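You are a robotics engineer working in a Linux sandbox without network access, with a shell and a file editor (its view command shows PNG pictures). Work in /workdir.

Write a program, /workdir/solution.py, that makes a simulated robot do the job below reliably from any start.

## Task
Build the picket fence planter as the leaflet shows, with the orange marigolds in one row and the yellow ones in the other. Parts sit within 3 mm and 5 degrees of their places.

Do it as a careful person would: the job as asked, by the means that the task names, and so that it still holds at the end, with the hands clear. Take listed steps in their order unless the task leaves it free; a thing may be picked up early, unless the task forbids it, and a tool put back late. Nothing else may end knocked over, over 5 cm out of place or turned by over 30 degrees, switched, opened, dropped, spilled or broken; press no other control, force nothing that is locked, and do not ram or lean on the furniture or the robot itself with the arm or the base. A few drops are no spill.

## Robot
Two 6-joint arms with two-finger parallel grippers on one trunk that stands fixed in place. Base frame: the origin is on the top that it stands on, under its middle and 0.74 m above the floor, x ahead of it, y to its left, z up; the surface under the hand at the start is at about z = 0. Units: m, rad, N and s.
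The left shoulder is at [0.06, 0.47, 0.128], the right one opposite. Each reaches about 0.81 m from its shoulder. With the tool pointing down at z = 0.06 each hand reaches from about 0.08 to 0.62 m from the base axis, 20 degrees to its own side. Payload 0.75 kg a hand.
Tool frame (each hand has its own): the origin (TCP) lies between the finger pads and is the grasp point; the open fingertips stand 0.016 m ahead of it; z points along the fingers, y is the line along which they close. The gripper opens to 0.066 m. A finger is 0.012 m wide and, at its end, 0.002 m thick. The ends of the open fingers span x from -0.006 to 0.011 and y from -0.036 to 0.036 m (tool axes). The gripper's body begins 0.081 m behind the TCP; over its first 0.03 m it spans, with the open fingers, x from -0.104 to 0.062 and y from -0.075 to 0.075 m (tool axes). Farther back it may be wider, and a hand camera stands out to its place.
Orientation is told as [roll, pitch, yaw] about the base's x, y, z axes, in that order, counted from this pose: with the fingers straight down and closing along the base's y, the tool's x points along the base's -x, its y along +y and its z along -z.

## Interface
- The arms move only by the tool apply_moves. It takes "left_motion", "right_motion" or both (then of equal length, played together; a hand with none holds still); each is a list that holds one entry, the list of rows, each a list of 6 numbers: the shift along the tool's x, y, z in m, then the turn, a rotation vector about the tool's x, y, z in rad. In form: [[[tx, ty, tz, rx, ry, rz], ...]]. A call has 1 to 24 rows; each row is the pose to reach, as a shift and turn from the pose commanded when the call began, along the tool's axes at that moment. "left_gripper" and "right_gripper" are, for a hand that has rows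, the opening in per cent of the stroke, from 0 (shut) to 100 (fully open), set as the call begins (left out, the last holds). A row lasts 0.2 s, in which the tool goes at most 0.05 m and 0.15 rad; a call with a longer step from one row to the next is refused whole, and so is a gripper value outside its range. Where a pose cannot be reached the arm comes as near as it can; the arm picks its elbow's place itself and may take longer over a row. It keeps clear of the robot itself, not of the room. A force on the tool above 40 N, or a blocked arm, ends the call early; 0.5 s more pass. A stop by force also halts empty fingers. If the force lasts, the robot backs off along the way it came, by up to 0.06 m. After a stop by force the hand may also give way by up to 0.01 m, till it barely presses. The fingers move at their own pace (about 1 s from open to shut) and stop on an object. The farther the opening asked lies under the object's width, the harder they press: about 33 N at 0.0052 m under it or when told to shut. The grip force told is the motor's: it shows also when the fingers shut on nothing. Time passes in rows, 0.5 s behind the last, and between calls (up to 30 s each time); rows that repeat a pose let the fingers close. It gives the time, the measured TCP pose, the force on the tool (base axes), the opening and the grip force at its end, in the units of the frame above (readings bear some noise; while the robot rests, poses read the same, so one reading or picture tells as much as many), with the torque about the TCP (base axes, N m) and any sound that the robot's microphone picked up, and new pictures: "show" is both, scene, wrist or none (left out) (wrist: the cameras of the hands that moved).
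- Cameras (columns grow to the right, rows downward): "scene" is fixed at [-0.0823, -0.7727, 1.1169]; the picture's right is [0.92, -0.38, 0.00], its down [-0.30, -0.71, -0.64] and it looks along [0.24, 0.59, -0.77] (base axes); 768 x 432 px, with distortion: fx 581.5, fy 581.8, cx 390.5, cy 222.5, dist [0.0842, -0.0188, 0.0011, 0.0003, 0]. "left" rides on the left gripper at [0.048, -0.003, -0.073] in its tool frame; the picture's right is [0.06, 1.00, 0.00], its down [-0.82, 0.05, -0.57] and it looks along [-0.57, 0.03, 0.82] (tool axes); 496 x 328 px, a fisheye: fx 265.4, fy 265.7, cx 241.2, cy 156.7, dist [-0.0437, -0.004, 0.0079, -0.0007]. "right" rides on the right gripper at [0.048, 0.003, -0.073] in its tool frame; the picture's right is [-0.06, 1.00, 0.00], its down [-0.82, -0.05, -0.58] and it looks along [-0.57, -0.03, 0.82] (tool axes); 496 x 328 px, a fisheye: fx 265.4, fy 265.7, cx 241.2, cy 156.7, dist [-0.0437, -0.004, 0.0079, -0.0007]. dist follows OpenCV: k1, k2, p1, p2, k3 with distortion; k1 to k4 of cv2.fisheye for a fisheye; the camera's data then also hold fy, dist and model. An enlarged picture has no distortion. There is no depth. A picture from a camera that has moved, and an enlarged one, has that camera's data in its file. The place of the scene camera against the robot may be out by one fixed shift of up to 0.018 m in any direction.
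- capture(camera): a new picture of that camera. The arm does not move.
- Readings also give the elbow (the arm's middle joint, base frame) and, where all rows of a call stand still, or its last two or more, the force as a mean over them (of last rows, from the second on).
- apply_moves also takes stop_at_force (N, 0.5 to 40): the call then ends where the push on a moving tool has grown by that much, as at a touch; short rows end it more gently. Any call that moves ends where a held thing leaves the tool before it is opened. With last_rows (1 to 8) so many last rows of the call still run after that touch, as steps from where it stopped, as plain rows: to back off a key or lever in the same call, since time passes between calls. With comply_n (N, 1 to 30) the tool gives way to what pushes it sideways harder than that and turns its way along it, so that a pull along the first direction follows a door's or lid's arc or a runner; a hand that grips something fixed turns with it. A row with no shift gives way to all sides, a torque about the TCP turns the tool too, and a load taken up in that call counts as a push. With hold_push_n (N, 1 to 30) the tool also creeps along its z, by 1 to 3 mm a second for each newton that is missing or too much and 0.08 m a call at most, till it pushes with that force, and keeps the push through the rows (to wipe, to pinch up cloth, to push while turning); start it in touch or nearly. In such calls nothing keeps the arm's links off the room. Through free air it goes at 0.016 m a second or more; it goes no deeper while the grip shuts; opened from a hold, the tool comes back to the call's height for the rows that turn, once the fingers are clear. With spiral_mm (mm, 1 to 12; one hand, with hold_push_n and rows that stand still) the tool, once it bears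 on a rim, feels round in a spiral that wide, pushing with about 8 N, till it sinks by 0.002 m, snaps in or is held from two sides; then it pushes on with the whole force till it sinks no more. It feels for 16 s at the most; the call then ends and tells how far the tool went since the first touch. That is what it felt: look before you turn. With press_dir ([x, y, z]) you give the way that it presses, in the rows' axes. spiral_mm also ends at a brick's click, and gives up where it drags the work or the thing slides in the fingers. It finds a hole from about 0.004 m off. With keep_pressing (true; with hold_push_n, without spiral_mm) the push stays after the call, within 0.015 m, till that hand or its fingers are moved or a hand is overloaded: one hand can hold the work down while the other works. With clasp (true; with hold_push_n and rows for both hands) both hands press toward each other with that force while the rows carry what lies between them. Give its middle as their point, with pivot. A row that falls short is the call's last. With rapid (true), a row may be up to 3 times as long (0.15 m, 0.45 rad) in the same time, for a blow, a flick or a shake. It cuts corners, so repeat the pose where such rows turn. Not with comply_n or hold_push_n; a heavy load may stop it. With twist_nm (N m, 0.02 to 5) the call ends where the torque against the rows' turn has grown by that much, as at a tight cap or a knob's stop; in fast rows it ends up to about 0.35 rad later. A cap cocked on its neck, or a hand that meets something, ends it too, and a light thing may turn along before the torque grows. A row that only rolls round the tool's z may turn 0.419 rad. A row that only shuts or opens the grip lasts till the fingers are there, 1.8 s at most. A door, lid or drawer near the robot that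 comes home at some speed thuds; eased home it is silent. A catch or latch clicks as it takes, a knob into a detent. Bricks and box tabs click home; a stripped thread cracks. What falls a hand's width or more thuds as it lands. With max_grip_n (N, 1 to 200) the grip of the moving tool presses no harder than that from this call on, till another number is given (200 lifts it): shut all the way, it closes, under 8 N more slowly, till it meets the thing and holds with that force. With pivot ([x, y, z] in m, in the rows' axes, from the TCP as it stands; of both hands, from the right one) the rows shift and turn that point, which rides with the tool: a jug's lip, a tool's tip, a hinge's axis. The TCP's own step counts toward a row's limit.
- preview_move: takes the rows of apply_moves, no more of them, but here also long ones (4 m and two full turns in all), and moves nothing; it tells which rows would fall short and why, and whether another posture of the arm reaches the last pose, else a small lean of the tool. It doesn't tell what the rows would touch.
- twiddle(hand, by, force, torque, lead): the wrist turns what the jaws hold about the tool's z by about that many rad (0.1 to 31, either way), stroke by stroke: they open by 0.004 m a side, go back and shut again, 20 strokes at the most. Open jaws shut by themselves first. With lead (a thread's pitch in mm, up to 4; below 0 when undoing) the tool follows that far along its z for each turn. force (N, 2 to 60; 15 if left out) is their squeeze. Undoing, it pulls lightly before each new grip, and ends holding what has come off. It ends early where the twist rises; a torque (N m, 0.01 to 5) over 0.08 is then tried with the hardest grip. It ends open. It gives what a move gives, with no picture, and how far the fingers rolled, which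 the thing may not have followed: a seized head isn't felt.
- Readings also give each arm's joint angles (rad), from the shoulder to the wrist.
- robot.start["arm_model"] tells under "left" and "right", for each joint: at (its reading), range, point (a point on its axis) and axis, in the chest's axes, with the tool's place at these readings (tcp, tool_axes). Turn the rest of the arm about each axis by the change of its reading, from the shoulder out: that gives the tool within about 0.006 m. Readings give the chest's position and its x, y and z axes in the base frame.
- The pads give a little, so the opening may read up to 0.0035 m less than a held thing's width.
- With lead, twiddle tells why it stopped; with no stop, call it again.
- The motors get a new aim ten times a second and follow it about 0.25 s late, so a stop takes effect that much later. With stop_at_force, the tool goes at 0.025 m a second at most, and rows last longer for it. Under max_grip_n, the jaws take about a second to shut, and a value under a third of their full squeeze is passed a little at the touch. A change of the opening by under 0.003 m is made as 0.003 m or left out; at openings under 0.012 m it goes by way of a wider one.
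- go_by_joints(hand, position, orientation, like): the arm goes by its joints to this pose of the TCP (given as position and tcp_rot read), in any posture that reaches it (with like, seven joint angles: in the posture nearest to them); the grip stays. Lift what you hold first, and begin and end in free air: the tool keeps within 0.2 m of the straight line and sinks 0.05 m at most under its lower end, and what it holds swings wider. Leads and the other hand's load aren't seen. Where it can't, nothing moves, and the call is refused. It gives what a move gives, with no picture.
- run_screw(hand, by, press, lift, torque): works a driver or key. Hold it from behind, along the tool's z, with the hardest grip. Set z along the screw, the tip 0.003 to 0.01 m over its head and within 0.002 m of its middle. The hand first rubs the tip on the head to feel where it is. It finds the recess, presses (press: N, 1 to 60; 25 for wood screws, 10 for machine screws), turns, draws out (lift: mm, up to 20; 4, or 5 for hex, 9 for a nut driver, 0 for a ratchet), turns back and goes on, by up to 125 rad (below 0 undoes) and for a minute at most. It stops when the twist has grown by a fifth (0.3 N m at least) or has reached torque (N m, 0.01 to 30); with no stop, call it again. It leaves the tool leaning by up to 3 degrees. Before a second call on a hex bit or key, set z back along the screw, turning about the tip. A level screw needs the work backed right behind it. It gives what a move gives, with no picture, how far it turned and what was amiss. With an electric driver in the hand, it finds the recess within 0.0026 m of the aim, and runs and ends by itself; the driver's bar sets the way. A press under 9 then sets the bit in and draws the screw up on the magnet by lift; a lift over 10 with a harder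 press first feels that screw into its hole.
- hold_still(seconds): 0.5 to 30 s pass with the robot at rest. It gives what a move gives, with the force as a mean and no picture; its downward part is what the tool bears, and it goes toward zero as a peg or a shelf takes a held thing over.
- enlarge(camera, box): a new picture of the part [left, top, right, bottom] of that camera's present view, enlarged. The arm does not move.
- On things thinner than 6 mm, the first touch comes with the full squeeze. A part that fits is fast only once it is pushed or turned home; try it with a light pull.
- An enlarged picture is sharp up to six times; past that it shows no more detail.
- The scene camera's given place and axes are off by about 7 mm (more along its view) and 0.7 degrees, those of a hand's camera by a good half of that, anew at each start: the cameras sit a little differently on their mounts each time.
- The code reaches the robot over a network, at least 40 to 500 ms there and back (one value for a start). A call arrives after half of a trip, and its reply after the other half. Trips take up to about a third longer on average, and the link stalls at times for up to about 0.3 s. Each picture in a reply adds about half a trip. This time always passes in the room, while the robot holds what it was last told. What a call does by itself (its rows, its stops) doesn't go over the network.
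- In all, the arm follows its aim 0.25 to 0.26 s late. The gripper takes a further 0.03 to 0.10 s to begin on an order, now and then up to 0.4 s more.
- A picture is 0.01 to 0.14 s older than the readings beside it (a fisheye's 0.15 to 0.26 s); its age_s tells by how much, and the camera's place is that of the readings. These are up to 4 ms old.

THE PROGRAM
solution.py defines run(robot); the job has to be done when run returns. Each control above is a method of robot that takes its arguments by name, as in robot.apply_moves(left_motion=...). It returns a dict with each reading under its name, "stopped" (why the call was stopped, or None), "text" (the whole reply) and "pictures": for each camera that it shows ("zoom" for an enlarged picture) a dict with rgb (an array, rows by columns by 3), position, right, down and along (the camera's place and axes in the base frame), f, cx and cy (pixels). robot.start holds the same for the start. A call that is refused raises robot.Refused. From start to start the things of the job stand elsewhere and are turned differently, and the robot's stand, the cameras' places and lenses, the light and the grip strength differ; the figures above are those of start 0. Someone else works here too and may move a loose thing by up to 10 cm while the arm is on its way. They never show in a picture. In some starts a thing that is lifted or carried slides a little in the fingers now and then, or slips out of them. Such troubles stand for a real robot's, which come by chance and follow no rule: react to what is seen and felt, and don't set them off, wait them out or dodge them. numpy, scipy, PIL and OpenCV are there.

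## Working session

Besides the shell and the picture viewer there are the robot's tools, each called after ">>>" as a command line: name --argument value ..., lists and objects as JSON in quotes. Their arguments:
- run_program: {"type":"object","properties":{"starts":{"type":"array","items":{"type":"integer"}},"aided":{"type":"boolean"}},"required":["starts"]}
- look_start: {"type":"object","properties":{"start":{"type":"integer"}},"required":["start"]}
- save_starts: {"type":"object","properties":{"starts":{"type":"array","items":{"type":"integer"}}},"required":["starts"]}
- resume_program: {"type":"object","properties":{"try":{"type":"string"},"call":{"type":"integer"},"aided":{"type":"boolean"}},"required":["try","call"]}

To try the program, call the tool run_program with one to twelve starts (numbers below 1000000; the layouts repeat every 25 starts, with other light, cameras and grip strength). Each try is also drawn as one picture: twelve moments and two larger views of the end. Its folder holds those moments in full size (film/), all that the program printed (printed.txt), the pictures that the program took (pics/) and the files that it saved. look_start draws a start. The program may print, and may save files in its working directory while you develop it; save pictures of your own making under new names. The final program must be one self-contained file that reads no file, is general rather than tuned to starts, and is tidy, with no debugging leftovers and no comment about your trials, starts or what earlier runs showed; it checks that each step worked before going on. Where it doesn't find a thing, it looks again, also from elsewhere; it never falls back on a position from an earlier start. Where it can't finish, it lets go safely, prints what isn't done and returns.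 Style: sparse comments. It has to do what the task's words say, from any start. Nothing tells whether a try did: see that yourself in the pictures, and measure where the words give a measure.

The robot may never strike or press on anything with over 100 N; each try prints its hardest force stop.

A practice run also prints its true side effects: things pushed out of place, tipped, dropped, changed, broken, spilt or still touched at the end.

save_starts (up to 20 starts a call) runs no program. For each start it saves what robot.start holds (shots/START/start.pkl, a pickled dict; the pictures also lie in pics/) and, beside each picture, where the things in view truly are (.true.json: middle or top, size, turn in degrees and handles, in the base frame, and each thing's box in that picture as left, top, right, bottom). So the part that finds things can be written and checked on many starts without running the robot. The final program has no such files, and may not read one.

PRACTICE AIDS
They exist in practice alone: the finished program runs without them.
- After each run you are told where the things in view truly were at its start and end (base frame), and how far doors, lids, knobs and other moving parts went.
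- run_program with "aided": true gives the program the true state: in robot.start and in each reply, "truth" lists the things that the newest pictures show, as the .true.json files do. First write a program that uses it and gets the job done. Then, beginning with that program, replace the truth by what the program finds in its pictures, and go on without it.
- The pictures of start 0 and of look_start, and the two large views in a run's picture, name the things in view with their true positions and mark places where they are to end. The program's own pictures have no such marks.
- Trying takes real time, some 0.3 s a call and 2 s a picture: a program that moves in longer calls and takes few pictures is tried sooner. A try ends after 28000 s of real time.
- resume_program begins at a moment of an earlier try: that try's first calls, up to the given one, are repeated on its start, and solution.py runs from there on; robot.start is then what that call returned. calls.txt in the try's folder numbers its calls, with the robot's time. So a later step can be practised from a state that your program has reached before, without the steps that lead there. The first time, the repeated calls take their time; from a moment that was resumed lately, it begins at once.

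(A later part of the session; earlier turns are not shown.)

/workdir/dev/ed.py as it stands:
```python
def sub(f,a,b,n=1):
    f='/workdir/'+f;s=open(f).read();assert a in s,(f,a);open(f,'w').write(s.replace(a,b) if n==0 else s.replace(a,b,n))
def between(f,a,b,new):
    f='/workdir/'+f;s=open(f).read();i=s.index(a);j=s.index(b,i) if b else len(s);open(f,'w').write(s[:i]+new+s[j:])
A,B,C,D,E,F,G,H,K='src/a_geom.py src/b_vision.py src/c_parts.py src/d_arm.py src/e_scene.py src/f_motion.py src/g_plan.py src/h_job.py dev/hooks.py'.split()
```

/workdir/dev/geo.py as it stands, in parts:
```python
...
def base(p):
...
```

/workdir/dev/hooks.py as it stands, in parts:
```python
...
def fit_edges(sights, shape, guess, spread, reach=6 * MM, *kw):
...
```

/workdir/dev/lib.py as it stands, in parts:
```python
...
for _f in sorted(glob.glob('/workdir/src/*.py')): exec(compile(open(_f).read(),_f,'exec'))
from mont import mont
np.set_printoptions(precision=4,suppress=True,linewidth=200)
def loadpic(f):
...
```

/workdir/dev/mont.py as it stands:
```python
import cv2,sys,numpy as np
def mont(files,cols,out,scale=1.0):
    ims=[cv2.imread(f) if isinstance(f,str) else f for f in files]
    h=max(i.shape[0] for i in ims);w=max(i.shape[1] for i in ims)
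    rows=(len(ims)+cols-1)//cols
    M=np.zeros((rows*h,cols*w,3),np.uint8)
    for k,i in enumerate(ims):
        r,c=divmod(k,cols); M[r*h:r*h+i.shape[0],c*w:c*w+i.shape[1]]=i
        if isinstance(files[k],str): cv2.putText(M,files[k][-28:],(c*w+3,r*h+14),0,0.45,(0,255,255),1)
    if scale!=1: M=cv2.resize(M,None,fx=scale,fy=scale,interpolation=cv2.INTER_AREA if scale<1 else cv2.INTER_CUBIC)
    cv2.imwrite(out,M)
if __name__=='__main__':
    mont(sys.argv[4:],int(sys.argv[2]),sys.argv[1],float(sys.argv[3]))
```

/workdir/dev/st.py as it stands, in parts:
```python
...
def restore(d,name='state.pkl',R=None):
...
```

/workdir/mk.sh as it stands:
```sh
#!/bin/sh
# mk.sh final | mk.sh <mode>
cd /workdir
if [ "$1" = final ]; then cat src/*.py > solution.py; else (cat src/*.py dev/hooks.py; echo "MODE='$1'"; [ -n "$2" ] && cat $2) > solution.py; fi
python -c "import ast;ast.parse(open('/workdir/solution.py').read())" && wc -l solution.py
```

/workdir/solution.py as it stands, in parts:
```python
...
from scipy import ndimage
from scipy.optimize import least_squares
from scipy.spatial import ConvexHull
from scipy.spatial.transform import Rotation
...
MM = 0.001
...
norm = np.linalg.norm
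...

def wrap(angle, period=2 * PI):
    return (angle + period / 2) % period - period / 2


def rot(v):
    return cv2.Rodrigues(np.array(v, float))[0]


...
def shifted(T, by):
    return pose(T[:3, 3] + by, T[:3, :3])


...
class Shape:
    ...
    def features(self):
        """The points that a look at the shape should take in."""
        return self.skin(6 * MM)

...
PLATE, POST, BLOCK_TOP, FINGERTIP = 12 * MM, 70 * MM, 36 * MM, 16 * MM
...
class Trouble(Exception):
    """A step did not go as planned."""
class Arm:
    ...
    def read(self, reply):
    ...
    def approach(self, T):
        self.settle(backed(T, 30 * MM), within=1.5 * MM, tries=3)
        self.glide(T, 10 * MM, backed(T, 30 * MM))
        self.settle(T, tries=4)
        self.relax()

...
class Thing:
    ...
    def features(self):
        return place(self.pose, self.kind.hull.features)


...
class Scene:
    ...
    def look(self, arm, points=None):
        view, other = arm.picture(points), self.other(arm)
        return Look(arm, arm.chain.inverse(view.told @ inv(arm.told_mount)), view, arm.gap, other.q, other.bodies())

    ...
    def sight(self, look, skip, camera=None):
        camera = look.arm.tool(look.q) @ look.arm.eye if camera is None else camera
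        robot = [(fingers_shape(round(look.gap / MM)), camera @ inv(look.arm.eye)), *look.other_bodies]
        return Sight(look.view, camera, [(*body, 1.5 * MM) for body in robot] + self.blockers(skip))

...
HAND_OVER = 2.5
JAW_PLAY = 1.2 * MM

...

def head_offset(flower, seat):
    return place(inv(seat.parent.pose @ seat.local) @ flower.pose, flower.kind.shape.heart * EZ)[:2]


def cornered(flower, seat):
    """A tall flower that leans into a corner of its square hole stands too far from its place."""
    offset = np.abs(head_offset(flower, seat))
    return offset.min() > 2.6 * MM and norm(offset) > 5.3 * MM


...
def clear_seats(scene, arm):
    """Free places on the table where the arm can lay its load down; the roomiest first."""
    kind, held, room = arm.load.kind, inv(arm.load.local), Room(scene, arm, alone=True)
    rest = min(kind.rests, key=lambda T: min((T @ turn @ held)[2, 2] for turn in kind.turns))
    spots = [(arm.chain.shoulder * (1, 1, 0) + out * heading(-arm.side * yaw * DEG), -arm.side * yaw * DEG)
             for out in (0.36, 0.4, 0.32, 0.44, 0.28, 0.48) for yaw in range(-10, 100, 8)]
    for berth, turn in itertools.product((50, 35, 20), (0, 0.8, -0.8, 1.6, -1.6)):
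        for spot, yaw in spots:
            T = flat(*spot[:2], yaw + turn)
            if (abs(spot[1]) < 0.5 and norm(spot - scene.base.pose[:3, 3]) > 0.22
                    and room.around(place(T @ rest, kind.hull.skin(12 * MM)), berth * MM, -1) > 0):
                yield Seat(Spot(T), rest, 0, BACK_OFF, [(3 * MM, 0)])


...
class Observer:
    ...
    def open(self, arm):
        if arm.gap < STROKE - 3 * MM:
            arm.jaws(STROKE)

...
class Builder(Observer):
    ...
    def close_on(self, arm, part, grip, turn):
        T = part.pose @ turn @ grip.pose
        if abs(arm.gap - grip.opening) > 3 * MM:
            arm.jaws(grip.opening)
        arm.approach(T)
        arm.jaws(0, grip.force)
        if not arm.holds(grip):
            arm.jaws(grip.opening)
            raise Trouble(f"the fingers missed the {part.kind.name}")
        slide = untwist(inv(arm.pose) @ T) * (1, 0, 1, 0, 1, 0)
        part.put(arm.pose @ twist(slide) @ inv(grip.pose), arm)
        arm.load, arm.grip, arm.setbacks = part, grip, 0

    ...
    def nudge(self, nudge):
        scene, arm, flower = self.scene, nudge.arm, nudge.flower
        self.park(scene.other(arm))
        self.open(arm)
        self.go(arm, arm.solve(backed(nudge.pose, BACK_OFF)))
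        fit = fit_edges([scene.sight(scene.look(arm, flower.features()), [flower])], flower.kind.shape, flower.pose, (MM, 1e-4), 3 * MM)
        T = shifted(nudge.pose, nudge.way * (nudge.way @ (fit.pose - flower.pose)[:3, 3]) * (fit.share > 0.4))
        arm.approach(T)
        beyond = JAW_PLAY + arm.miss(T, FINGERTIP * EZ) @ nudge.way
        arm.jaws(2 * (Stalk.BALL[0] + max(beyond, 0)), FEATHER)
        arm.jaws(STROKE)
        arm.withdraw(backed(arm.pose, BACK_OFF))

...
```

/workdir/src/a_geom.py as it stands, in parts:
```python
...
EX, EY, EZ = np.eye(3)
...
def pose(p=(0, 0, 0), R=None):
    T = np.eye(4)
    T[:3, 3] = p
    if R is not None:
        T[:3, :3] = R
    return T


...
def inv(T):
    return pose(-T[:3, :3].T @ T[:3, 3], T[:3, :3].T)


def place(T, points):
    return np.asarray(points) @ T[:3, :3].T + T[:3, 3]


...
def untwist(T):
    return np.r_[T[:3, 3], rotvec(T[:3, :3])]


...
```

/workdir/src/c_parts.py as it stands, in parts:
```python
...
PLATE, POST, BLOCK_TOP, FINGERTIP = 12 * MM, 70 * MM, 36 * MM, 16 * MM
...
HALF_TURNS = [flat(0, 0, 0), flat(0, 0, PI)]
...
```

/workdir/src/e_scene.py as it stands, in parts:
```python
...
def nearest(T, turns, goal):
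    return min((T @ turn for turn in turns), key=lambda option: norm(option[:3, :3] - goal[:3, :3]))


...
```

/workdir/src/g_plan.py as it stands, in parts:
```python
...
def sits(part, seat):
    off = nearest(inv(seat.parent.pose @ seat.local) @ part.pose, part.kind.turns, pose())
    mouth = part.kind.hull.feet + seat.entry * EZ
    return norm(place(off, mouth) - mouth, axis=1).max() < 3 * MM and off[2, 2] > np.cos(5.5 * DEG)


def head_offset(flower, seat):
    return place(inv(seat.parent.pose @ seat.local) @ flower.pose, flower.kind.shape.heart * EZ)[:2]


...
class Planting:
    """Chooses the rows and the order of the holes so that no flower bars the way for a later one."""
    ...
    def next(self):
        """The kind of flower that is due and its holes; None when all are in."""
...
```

```bash
cd /workdir && cat src/e_scene.py
```

```text
# ---------------------------------------------------------------- what is where

Look = namedtuple("Look", "arm q view gap other_q other_bodies")
Mark = namedtuple("Mark", "arm q spot seen weight")
ON_TABLE = vec(5 * MM, 5 * MM, 0.5 * MM, 0.003, 0.003, 0.05)
CELL = 4 * MM
GRID = np.stack(np.meshgrid(np.arange(-0.1, 0.9, CELL), np.arange(-0.8, 0.64, CELL), [0], indexing="ij"), -1)[:, :, 0]


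class Spot:
    """A place where a thing rests."""

    def __init__(self, T):
        self.pose = T


class Thing:
    """A thing at a spot, in a hand or on another thing."""

    def __init__(self, kind, parent=None, local=None):
        self.kind, self.parent, self.local = kind, parent, local
        self.last, self.tried = None, []

    @property
    def known(self):
        return self.parent is not None and getattr(self.parent, "known", True)

    @property
    def pose(self):
        return self.parent.pose @ self.local

    def put(self, T, parent=None):
        self.parent = parent or Spot(T)
        self.local = inv(self.parent.pose) @ T

    def forget(self):
        if self.known:
            self.last = self.pose
        self.parent = None

    def reluctance(self, arm, grip):
        """An extra cost for the arms and grips that were tried on it before."""
        return sum(0.3 + 0.5 * (old is grip) for who, old in self.tried if who is arm)

    def points(self, step=12 * MM):
        return place(self.pose, self.kind.hull.skin(step))

    def features(self):
        return place(self.pose, self.kind.hull.features)


def level(T):
    return flat(T[0, 3], T[1, 3], yaw_of(T))


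def stalk_pose(shape, heart, axis):
    return pose(heart - shape.heart * axis, frame(axis, vec(1e-4, 0, -1)))


class Scene:
    """The things on the table and the calibration of both arms, from the hands' pictures."""

    def __init__(self, robot):
        self.robot = robot
        self.arms = [Arm(self.call, robot.start, name) for name in ("left", "right")]
        self.base, self.block, self.leaflet, self.carton = map(Thing, (BASE, BLOCK, LEAFLET, CARTON))
        self.stands = [Thing(STAND), Thing(STAND)]
        self.holders = [Thing(LONG_HOLDER), Thing(SHORT_HOLDER)]
        self.panels = [Thing(kind, holder, pose(vec(0, y, 8) * MM))
                       for kind, holder in zip((LONG, SHORT), self.holders) for y in (28, -28)]
        self.flowers = [Thing(kind) for kind in (ORANGE, YELLOW) for _ in range(3)]
        self.things = [self.block, self.leaflet, self.base, *self.holders, *self.stands, self.carton,
                       *self.panels, *self.flowers]
        self.parts = [self.block, *self.panels, *self.flowers]
        self.marks = []

    def call(self, control, **arguments):
        try:
            reply = getattr(self.robot, control)(**arguments)
        except self.robot.Refused as refusal:
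            raise Trouble(f"{control} was refused: {refusal}") from refusal
        if "left_position" in reply:
            for arm in self.arms:
                arm.read(reply)
        return reply

    def other(self, arm):
        return self.arms[arm is self.arms[0]]

    def look(self, arm, points=None):
        view, other = arm.picture(points), self.other(arm)
        return Look(arm, arm.chain.inverse(view.told @ inv(arm.told_mount)), view, arm.gap, other.q, other.bodies())

    def blockers(self, skip):
        return [(t.kind.hull, t.pose, 0.8 * MM) for t in self.things if t.known and t not in skip]

    def white_things(self):
        return [(POSTS if t is self.base else t.kind.hull, t.pose, 3 * MM) for t in (self.base, self.leaflet, *self.panels) if t.known]

    def sight(self, look, skip, camera=None):
        camera = look.arm.tool(look.q) @ look.arm.eye if camera is None else camera
        robot = [(fingers_shape(round(look.gap / MM)), camera @ inv(look.arm.eye)), *look.other_bodies]
        return Sight(look.view, camera, [(*body, 1.5 * MM) for body in robot] + self.blockers(skip))

    def mark(self, look, thing, fit):
        """Takes a thing at rest as a landmark."""
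        seen = inv(look.arm.tool(look.q) @ look.arm.eye) @ fit.pose
        A = adjoint(inv(seen))
        jitter = A @ np.diag(np.repeat([0.2 * MM, 0.0006], 3) ** 2) @ A.T + np.diag(np.repeat([0.1 * MM, 0.001], 3) ** 2)
        self.marks.append(Mark(look.arm, look.q, thing.parent, seen, fit.info @ np.linalg.inv(np.eye(6) + jitter @ fit.info)))

    def adjust(self, rounds=1):
        """Fits the arms' errors and the landmarks' places to all the marks; returns how well each agrees."""
        spots = list(dict.fromkeys(mark.spot for mark in self.marks))
        stiff = np.diag(np.r_[Arm.SPREAD, Arm.SPREAD, np.ones(3 * len(spots))] ** -2)
        weights = np.array([mark.weight for mark in self.marks])
        for _ in range(rounds):
            J, miss = np.zeros((len(self.marks), 6, len(stiff))), np.zeros((len(self.marks), 6))
            for k, (arm, q, spot, seen, _) in enumerate(self.marks):
                flange = arm.chain.forward(q + arm.offsets)
                back = inv(flange @ arm.mount @ seen)
                first, place_at = 18 * self.arms.index(arm), 36 + 3 * spots.index(spot)
                J[k, :, first:first + 18] = np.hstack([
                    adjoint(back @ pose(arm.chain.shoulder)),
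                    adjoint(back @ pose(flange[:3, 3])) @ arm.chain.jacobian(q + arm.offsets), adjoint(inv(seen))])
                J[k, [0, 1, 5], place_at + np.arange(3)] = -1
                miss[k] = untwist(back @ inv(arm.stand) @ spot.pose)
            errors = np.r_[self.arms[0].errors, self.arms[1].errors, np.zeros(3 * len(spots))]
            trust = np.ones(len(J))
            for power in (0.5, 0.5, 0.5, 0.5, 1, 1, 1, 1):
                weighted = ((weights * trust[:, None, None]) @ J).reshape(-1, len(stiff)).T
                step = np.linalg.solve(weighted @ J.reshape(-1, len(stiff)) + stiff, weighted @ miss.ravel() - stiff @ errors)
                left = miss - J @ step
                trust = (1 + np.einsum("ki,kij,kj->k", left, weights, left) / 20) ** -power
            for arm, new in zip(self.arms, (errors + step)[:36].reshape(2, 18)):
                arm.calibrate(new)
            for spot, move in zip(spots, step[36:].reshape(-1, 3)):
                spot.pose = spot.pose @ flat(*move)
        return trust

    def spot_block(self, look):
        """Finds the block by its colour in one picture, which needs no calibration."""
        sight, fits = self.sight(look, self.things), []
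        eye = sight.camera[:3, 3]
        for blob in look.view.blobs("green", 1 + 2 * int(look.view.f / 70)):
            rays = look.view.rays(blob) @ sight.camera[:3, :3].T
            if rays[:, 2].max() > -0.35 or not look.view.inside(blob).all():
                continue
            outline = eye + rays * (BLOCK_TOP / 2 - eye[2]) / rays[:, 2:]
            (x, y), sides, angle = cv2.minAreaRect((outline[:, :2] / MM).astype(np.float32))
            if 120 < max(sides) < 230 and 45 < min(sides) < 125:
                guess = flat(x * MM, y * MM, (angle + 90 * (sides[1] > sides[0])) * DEG)
                if self.block.known:
                    guess = nearest(guess, HALF_TURNS, self.block.pose)
                fit = fit_edges([sight], BLOCK.shape, guess, vec(6 * MM, 6 * MM, 12 * MM, 0.06, 0.06, 0.08), 20 * MM)
                fits.append(fit_edges([sight], BLOCK.shape, fit.pose, (8 * MM, 0.05)))
        fit = max(fits, key=lambda f: f.share * f.count, default=None)
        if fit is None or fit.share < 0.6 or fit.count < 160:
            return False
        if not self.block.known:
            self.block.put(level(fit.pose))
        self.mark(look, self.block, fit)
        self.adjust(3)
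        return True


def nearest(T, turns, goal):
    return min((T @ turn for turn in turns), key=lambda option: norm(option[:3, :3] - goal[:3, :3]))


class Survey:
    """Finds things in a set of overview pictures."""

    def __init__(self, scene, looks, ignored=()):
        self.scene, self.looks, self.plans = scene, looks, {}
        self.sights = [scene.sight(look, scene.things) for look in looks]
        self.clear = [self.clear_pixels(sight._replace(blockers=[*sight.blockers, *ignored])) for sight in self.sights]

    @staticmethod
    def clear_pixels(sight):
        width, height = sight.view.size.astype(int)
        pixels = np.stack(np.meshgrid(np.arange(1.5, width, 4), np.arange(1.5, height, 4)), axis=-1)
        seen = in_sight(sight, place(sight.camera, sight.view.rays(pixels.reshape(-1, 2))))
        return cv2.resize(seen.reshape(pixels.shape[:2]).astype(np.float32), (width, height))

    def plan(self, colour, z):
        """From above: the share of the pictures that show this colour at the height z."""
        if (colour, z) not in self.plans:
            total = np.zeros((*GRID.shape[:2], 2), np.float32)
            for sight, clear in zip(self.sights, self.clear):
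                points = place(inv(sight.camera), GRID + z * EZ)
                both = sample(np.dstack([sight.view.mask(colour) * clear, clear]), sight.view.project(points))
                total += both * ((sight.camera[2, 3] - z) / norm(points, axis=2, keepdims=True)) ** 2
            self.plans[colour, z] = total[..., 0] / (total[..., 1] + 0.1)
        return self.plans[colour, z]

    def places(self, patches, yaws):
        """The likeliest places of a thing with these patches of colour."""
        radius = 5 + int(max(norm(p[:, :2], axis=1).max() for _, group in patches for p in group) * MM / CELL)
        scores = []
        for yaw in yaws:
            layers = []
            for colour, group in patches:
                stamp = np.zeros((2 * radius + 1,) * 2, np.uint8)
                for patch in group:
                    corners = place(flat(0, 0, yaw), patch)[:, 1::-1] * MM / CELL + radius
                    cv2.fillConvexPoly(stamp, cv2.convexHull(np.rint(corners * 16).astype(np.int32)), 1, shift=4)
                rim = cv2.dilate(stamp, np.ones((7, 7))) - stamp
                kernel = stamp / stamp.sum() - (colour != "table") * 0.8 * rim / rim.sum()
                layers.append(cv2.filter2D(self.plan(colour, round(group[0][0, 2]) * MM), -1, kernel))
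            scores.append(np.prod(np.maximum(layers, 0), axis=0) ** (1 / len(layers)))
        best, turn = np.max(scores, axis=0), np.argmax(scores, axis=0)
        peaks = np.argwhere((best == ndimage.maximum_filter(best, 9)) & (best > 0.12))
        peaks = sorted(map(tuple, peaks), key=lambda cell: -best[cell])[:6]
        return [(best[cell], flat(*GRID[cell][:2], yaws[turn[cell]])) for cell in peaks]

    def fit(self, thing, *search):
        sights = [self.scene.sight(look, [thing]) for look in self.looks]
        points = thing.points(25 * MM)
        sights.sort(key=lambda s: -in_sight(s, points).mean() / norm(s.camera[:3, 3] - points.mean(axis=0)))
        return fit_edges(sights[:5], thing.kind.shape, thing.pose, *search)

    def taken(self, thing):
        others = [t for t in self.scene.things if t.known and thing not in (t, t.parent)]
        middle = place(thing.pose, [4 * MM * EZ])
        return any(t.kind.hull.distance(place(inv(t.pose), middle))[0] < 0 for t in others)

    def find(self, thing):
        riders = [t for t in self.scene.things if t.parent is thing]
        patches = list(thing.kind.patches) + [(colour, [place(t.local, p * MM) / MM for p in group])
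                                              for t in riders for colour, group in t.kind.patches[-1:]]
        found = []
        span = PI if thing.kind is LEAFLET else PI / 2
        for score, T in self.places(patches, np.arange(-span, span, 5 * DEG) + (0 if thing.last is None else yaw_of(thing.last))):
            thing.put(T)
            if not self.taken(thing) and score > 0.75 * max([f[1] for f in found], default=0):
                fit = self.fit(thing, ON_TABLE * 1.5, 18 * MM)
                found.append((fit.share + score, score, level(fit.pose)))
        merit, score, T = max(found, key=lambda f: f[0], default=(0, 0, None))
        thing.parent = None
        if merit > (score + 0.5 if thing.kind.grips else 0.6):
            thing.put(T)

    def attitudes(self, part):
        """Poses of any attitude in which a part fills the space that shows its colour; the likeliest first."""
        hull, step = part.kind.hull, vec(CELL, CELL, 6 * MM)
        volume = np.dstack([self.plan(part.kind.patches[0][0], k * step[2]) for k in range(18)])
        volume *= np.exp(-(norm(GRID - part.last[:3, 3] * (1, 1, 0), axis=2, keepdims=True) / 0.4) ** 2)
        half = (hull.high - hull.low) / 2
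        inner, outer = rng.uniform(-1, 1, (2, 150, 3)) * np.array([half, half + 14 * MM * (half > 10 * MM)])[:, None]
        outer = outer[(np.abs(outer) > half + 3 * MM).any(axis=1)]

        def cells(middles, turns, points):
            spots = middles[:, None] + points @ turns.inv().as_matrix()
            return tuple(np.clip(np.rint((spots - GRID[0, 0]) / step).astype(int), 0, np.array(volume.shape) - 1).T)

        for _ in range(3):
            weights = volume.ravel().astype(float) ** 6 + 1e-12
            seeds = np.unravel_index(rng.choice(volume.size, 4000, p=weights / weights.sum()), volume.shape)
            middles = GRID[0, 0] + np.transpose(seeds) * step
            turns = Rotation.from_euler("xyz", rng.uniform(-1, 1, (4000, 3)) * (PI, 0.5, PI))
            for size in np.geomspace(1, 0.1, 10):
                sunk = np.maximum(np.abs(turns.as_matrix()[:, 2]) @ half - middles[:, 2] - 2 * MM, 0)
                score = volume[cells(middles, turns, inner)].mean(axis=0) - volume[cells(middles, turns, outer)].mean(axis=0)
                best = np.argsort(20 * sunk - score)[:50].repeat(30)
                jumps = size * rng.normal(size=(len(best), 6)) * (np.arange(len(best)) % 30 > 0)[:, None]
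                middles, turns = middles[best] + 12 * MM * jumps[:, :3], turns[best] * Rotation.from_rotvec(0.25 * jumps[:, 3:])
            yield pose(middles[0], turns[0].as_matrix())
            volume[cells(middles, turns, inner)] = 0

    def find_fallen(self, part):
        """Finds a panel or the block, however it lies."""
        pivot, fits = pose(part.kind.hull.middle), []
        for T in self.attitudes(part):
            for roll, slide in itertools.product(np.arange(0, 2 * PI, PI / 2 if part.kind is BLOCK else PI), (0, 10, -10)):
                part.put(T @ pose(slide * MM * EX, rot(EX * roll)) @ inv(pivot))
                for spread, reach in ((vec(5 * MM, 4 * MM, 5 * MM, 0.15, 0.05, 0.05), 15 * MM), ((2 * MM, 0.03), 6 * MM)):
                    fit = self.fit(part, spread, reach, pivot)
                    part.put(fit.pose)
                if fit.share > 0.42 and fit.count > 200 and not self.taken(part):
                    fits.append(fit)
            if any(fit.share > 0.55 for fit in fits):
                break
        part.parent = None
        if fits:
            part.put(max(fits, key=lambda f: f.share * f.count ** 0.3 * (1 + 0.05 * f.pose[2, 2])).pose)

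    def hearts(self, colour):
        """Places where the sight lines of flower heads meet, the best supported first."""
        lines = []
        for sight in self.sights:
            for blob in sight.view.blobs(colour, 3):
                centre, radius = cv2.minEnclosingCircle(blob)
                if radius > 3.5:
                    lines.append((sight.camera[:3, 3], sight.camera[:3, :3] @ sight.view.rays(centre), radius / sight.view.f))
        if not lines:
            return
        eyes, rays, sizes = map(np.array, zip(*lines))
        across = np.eye(3) - rays[:, :, None] * rays[:, None]

        def meet(index):
            low = 0.002 * np.outer(EZ, EZ)
            return np.linalg.solve(across[index].sum(axis=0) + low,
                                   np.einsum("kij,kj->i", across[index], eyes[index]) + low @ EZ * 17 * MM)

        points = np.array([meet([i, j]) for i in range(len(eyes)) for j in range(i + 1)])
        offsets = points[(points[:, 2] > 5 * MM) & (points[:, 2] < 0.2)][:, None] - eyes
        miss, radii = norm(cross(offsets, rays), axis=2), np.sum(offsets * rays, axis=2) * sizes
        support = np.exp(-0.5 * (miss / (4 * MM)) ** 2) * (radii > 9 * MM) * (radii < 32 * MM)
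        while support.size and support.sum(axis=1).max() > 0.5:
            best = support.sum(axis=1).argmax()
            yield meet(np.flatnonzero(support[best] >= 0.3 * support[best].max()))
            support[:, miss[best] < 12 * MM] = 0
            support[best] = 0

    @cached_property
    def thin_green(self):
        return [thin_green(sight.view, 9) for sight in self.sights]

    def stem_axis(self, flower, heart):
        shape = flower.kind.shape
        axes = np.array([heading(yaw) * np.cos(rise) + EZ * np.sin(rise) for rise in np.arange(-88, 90, 4) * DEG
                         for yaw in np.arange(0, 2 * PI, 2.5 * DEG / np.cos(rise))])
        axes = axes[heart[2] - shape.heart * axes[:, 2] > -5 * MM]
        points = heart - axes[:, None] * np.linspace(0.025, shape.heart - 5 * MM, 10)[:, None]
        green, count = 0, 0.3
        for look, image, unhidden in zip(self.looks, self.thin_green, self.clear):
            sight = self.scene.sight(look, [flower])
            if in_sight(sight, heart[None])[0]:
                pixels = sight.view.project(place(inv(sight.camera), points))
                clear = sample(unhidden, pixels)
                green, count = green + sample(image, pixels) * clear, count + clear
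        return axes[np.sqrt(green / count + np.zeros(points.shape[:2])).mean(axis=1).argmax()]

    def find_flowers(self, kind, least_share):
        for heart in self.hearts(kind.shape.colour):
            flower = next((f for f in self.scene.flowers if f.kind is kind and not f.known), None)
            if flower is None:
                break
            if any(shape.distance(place(inv(T), heart[None]))[0] < 6 * MM for shape, T, _ in self.scene.blockers([])):
                continue
            flower.put(stalk_pose(kind.shape, heart, self.stem_axis(flower, heart)))
            fit = self.fit(flower, (5 * MM, 0.06), 12 * MM)
            flower.parent = None
            if fit.share > least_share:
                flower.put(pose(fit.pose[:3, 3], frame(fit.pose[:3, 2], -EZ)))


def thin_green(view, width):
    red, blue, _ = view.chroma
    green = np.clip(-blue - 1.5 * red, 0, None) * (red < 0.22)
    ridge = cv2.morphologyEx(green.astype(np.float32), cv2.MORPH_TOPHAT, np.ones((width, width)))
    return cv2.GaussianBlur(np.clip(ridge / 0.2 - 0.25, 0, 1), (0, 0), 1)
```

```bash
cd /workdir/dev && cat > nf2.py <<'EOF'
from st import *
R=[]
for d in sorted(glob.glob('/workdir/runs/025_start*')):
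    sc=restore(d,'end.pkl');P=Planting(sc);o=[]
    N=nearest(sc.base.pose@pose(PLATE*EZ),HALF_TURNS,sc.block.pose)
    for f in sc.flowers[:3]:
        seat=next((s for s in P.seats if f.known and sits(f,s)),None)
        h=head_offset(f,seat)*1000;k=np.abs(h).argmax();s=np.sign(h[k])
        rel=inv(N@seat.local)@f.pose
        r=[s*h[k],s*place(rel,f.kind.shape.heart*EZ)[k]*1000,s*rel[k,2]*108];R.append(r);o.append(np.round(r,1))
    print(d[-2:],*o,(untwist(inv(N)@sc.block.pose)*1000).round(1))
R=np.array(R);print(R.mean(0),R.std(0),(R[:,1]+R[:,2]).std()/2)
EOF
python nf2.py
```

```text
t0 [5.1 5.6 5.6] [6.1 5.5 6. ] [4.8 5.4 6.8] [-0.4  0.   0.   0.4 -1.1 -1.5]
t1 [6.7 5.8 5.8] [3.4 4.2 3.9] [4.2 5.  5.5] [-0.6 -0.4  0.1  1.5 -0.8  5.2]
12 [4.6 4.6 5.2] [4.6 4.5 5.2] [4.6 4.5 5.3] [-0.1 -0.2 -0.1 -0.3  0.5 -0.5]
13 [6.  5.9 5.3] [4.7 4.6 3.8] [6.1 6.  5.5] [-0.3 -0.4 -0.2  1.6  0.7 -2.6]
t2 [6.  6.  5.7] [5.7 5.6 5.8] [6.3 6.3 6.2] [-0.2  0.7  0.5 -5.8  2.1  0.4]
t3 [5.7 5.1 4.9] [5.5 6.  5.8] [6.4 6.1 7.2] [ 0.5  0.5 -0.1  1.4 -0.3 -3.5]
t5 [5.8 5.  6. ] [4.8 5.5 6. ] [5.2 5.9 5.1] [-0.7  0.2  0.   0.3  0.  -0.1]
t9 [4.9 4.7 5.3] [6.  6.2 5.3] [5.8 6.  5.4] [-0.2  0.1 -0.  -1.   0.1 -0.7]
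[5.3698 5.4255 5.5287] [0.7812 0.6245 0.7141] 0.5901616695072173
```

```bash
cd /workdir/dev && cat > e2.py <<'EOF'
from ed import *
between(G,'def head_offset(','def cornered(','''def head_offset(flower, seat):
    """How far the head leans off its hole: the mean of what its place and the stem's slope tell."""
    relative = inv(seat.parent.pose @ seat.local) @ flower.pose
    head, foot = place(relative, np.outer((flower.kind.shape.heart, BLOCK_TOP / 2), EZ))
    return (head - foot / 2)[:2]


''')
sub(G,'offset.min() > 2.6 * MM','offset.min() > 2.3 * MM')
sub(G,'JAW_PLAY = 1.2 * MM','JAW_PLAY, PETAL_REACH = 1.2 * MM, 19.2 * MM')
between(H,'        fit = fit_edges([scene.sight(scene.look(arm, flower.features())','        arm.approach(T)\n        beyond','''        sight = scene.sight(scene.look(arm, flower.features()), [flower])
        fit = fit_edges([sight], flower.kind.shape, flower.pose, (MM, 1e-4), 3 * MM)
        if fit.share < 0.35:
            raise Trouble(f"the {flower.kind.name} is not where it was")
        T = shifted(nudge.pose, nudge.way * (nudge.way @ (fit.pose - flower.pose)[:3, 3]))
''')
sub(H,'Stalk.BALL[0] + max(beyond, 0)','PETAL_REACH + max(beyond, 0)')
sub(A,'from scipy.optimize import least_squares\n','')
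between(A,'def wrap(','def rot(','')
sub(G,'''    for berth, turn in itertools.product((50, 35, 20)''','''    site = (scene.base.pose if scene.base.known else scene.base.last)[:3, 3]
    for berth, turn in itertools.product((50, 35, 20)''')
sub(G,'norm(spot - scene.base.pose[:3, 3]) > 0.22','norm(spot - site) > 0.22')
sub('dev/lib.py','from mont import mont','from mont import mont\nfrom scipy.optimize import least_squares')
EOF
grep -n "wrap(" ../src/*.py hooks.py; python e2.py; cd .. && ./mk.sh final && python - <<'EOF'
import ast,re
s=open('/workdir/solution.py').read();t=ast.parse(s)
names=set()
for n in ast.walk(t):
    if isinstance(n,(ast.FunctionDef,ast.ClassDef)): names.add(n.name)
    if isinstance(n,ast.Name) and isinstance(n.ctx,ast.Store): names.add(n.id)
    if isinstance(n,ast.Attribute) and isinstance(n.ctx,ast.Store): names.add(n.attr)
    if isinstance(n,ast.arg): names.add(n.arg)
print([n for n in names if len(re.findall(r'\b'+n+r'\b',s))<2])
print(max(map(len,s.splitlines())),sum(len(l)>120 for l in s.splitlines()))
EOF
python -m pyflakes solution.py 2>&1 | head
```

```text
../src/a_geom.py:39:def wrap(angle, period=2 * PI):
2040 solution.py
['run']
135 30
python3.13: No module named pyflakes
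```

```bash
cd /workdir && rm -rf old/src7 && cp -r src old/src7 && tail -8 solution.py
```

```text
def run(robot):
    builder = Builder(robot)
    if not builder.build():
        missing = [part.kind.name for part in builder.scene.parts if part not in builder.placed()]
        print("Not done:", "still to be put in: " + ", ".join(missing) if missing else "the last look over the planter")
    builder.leave()
```

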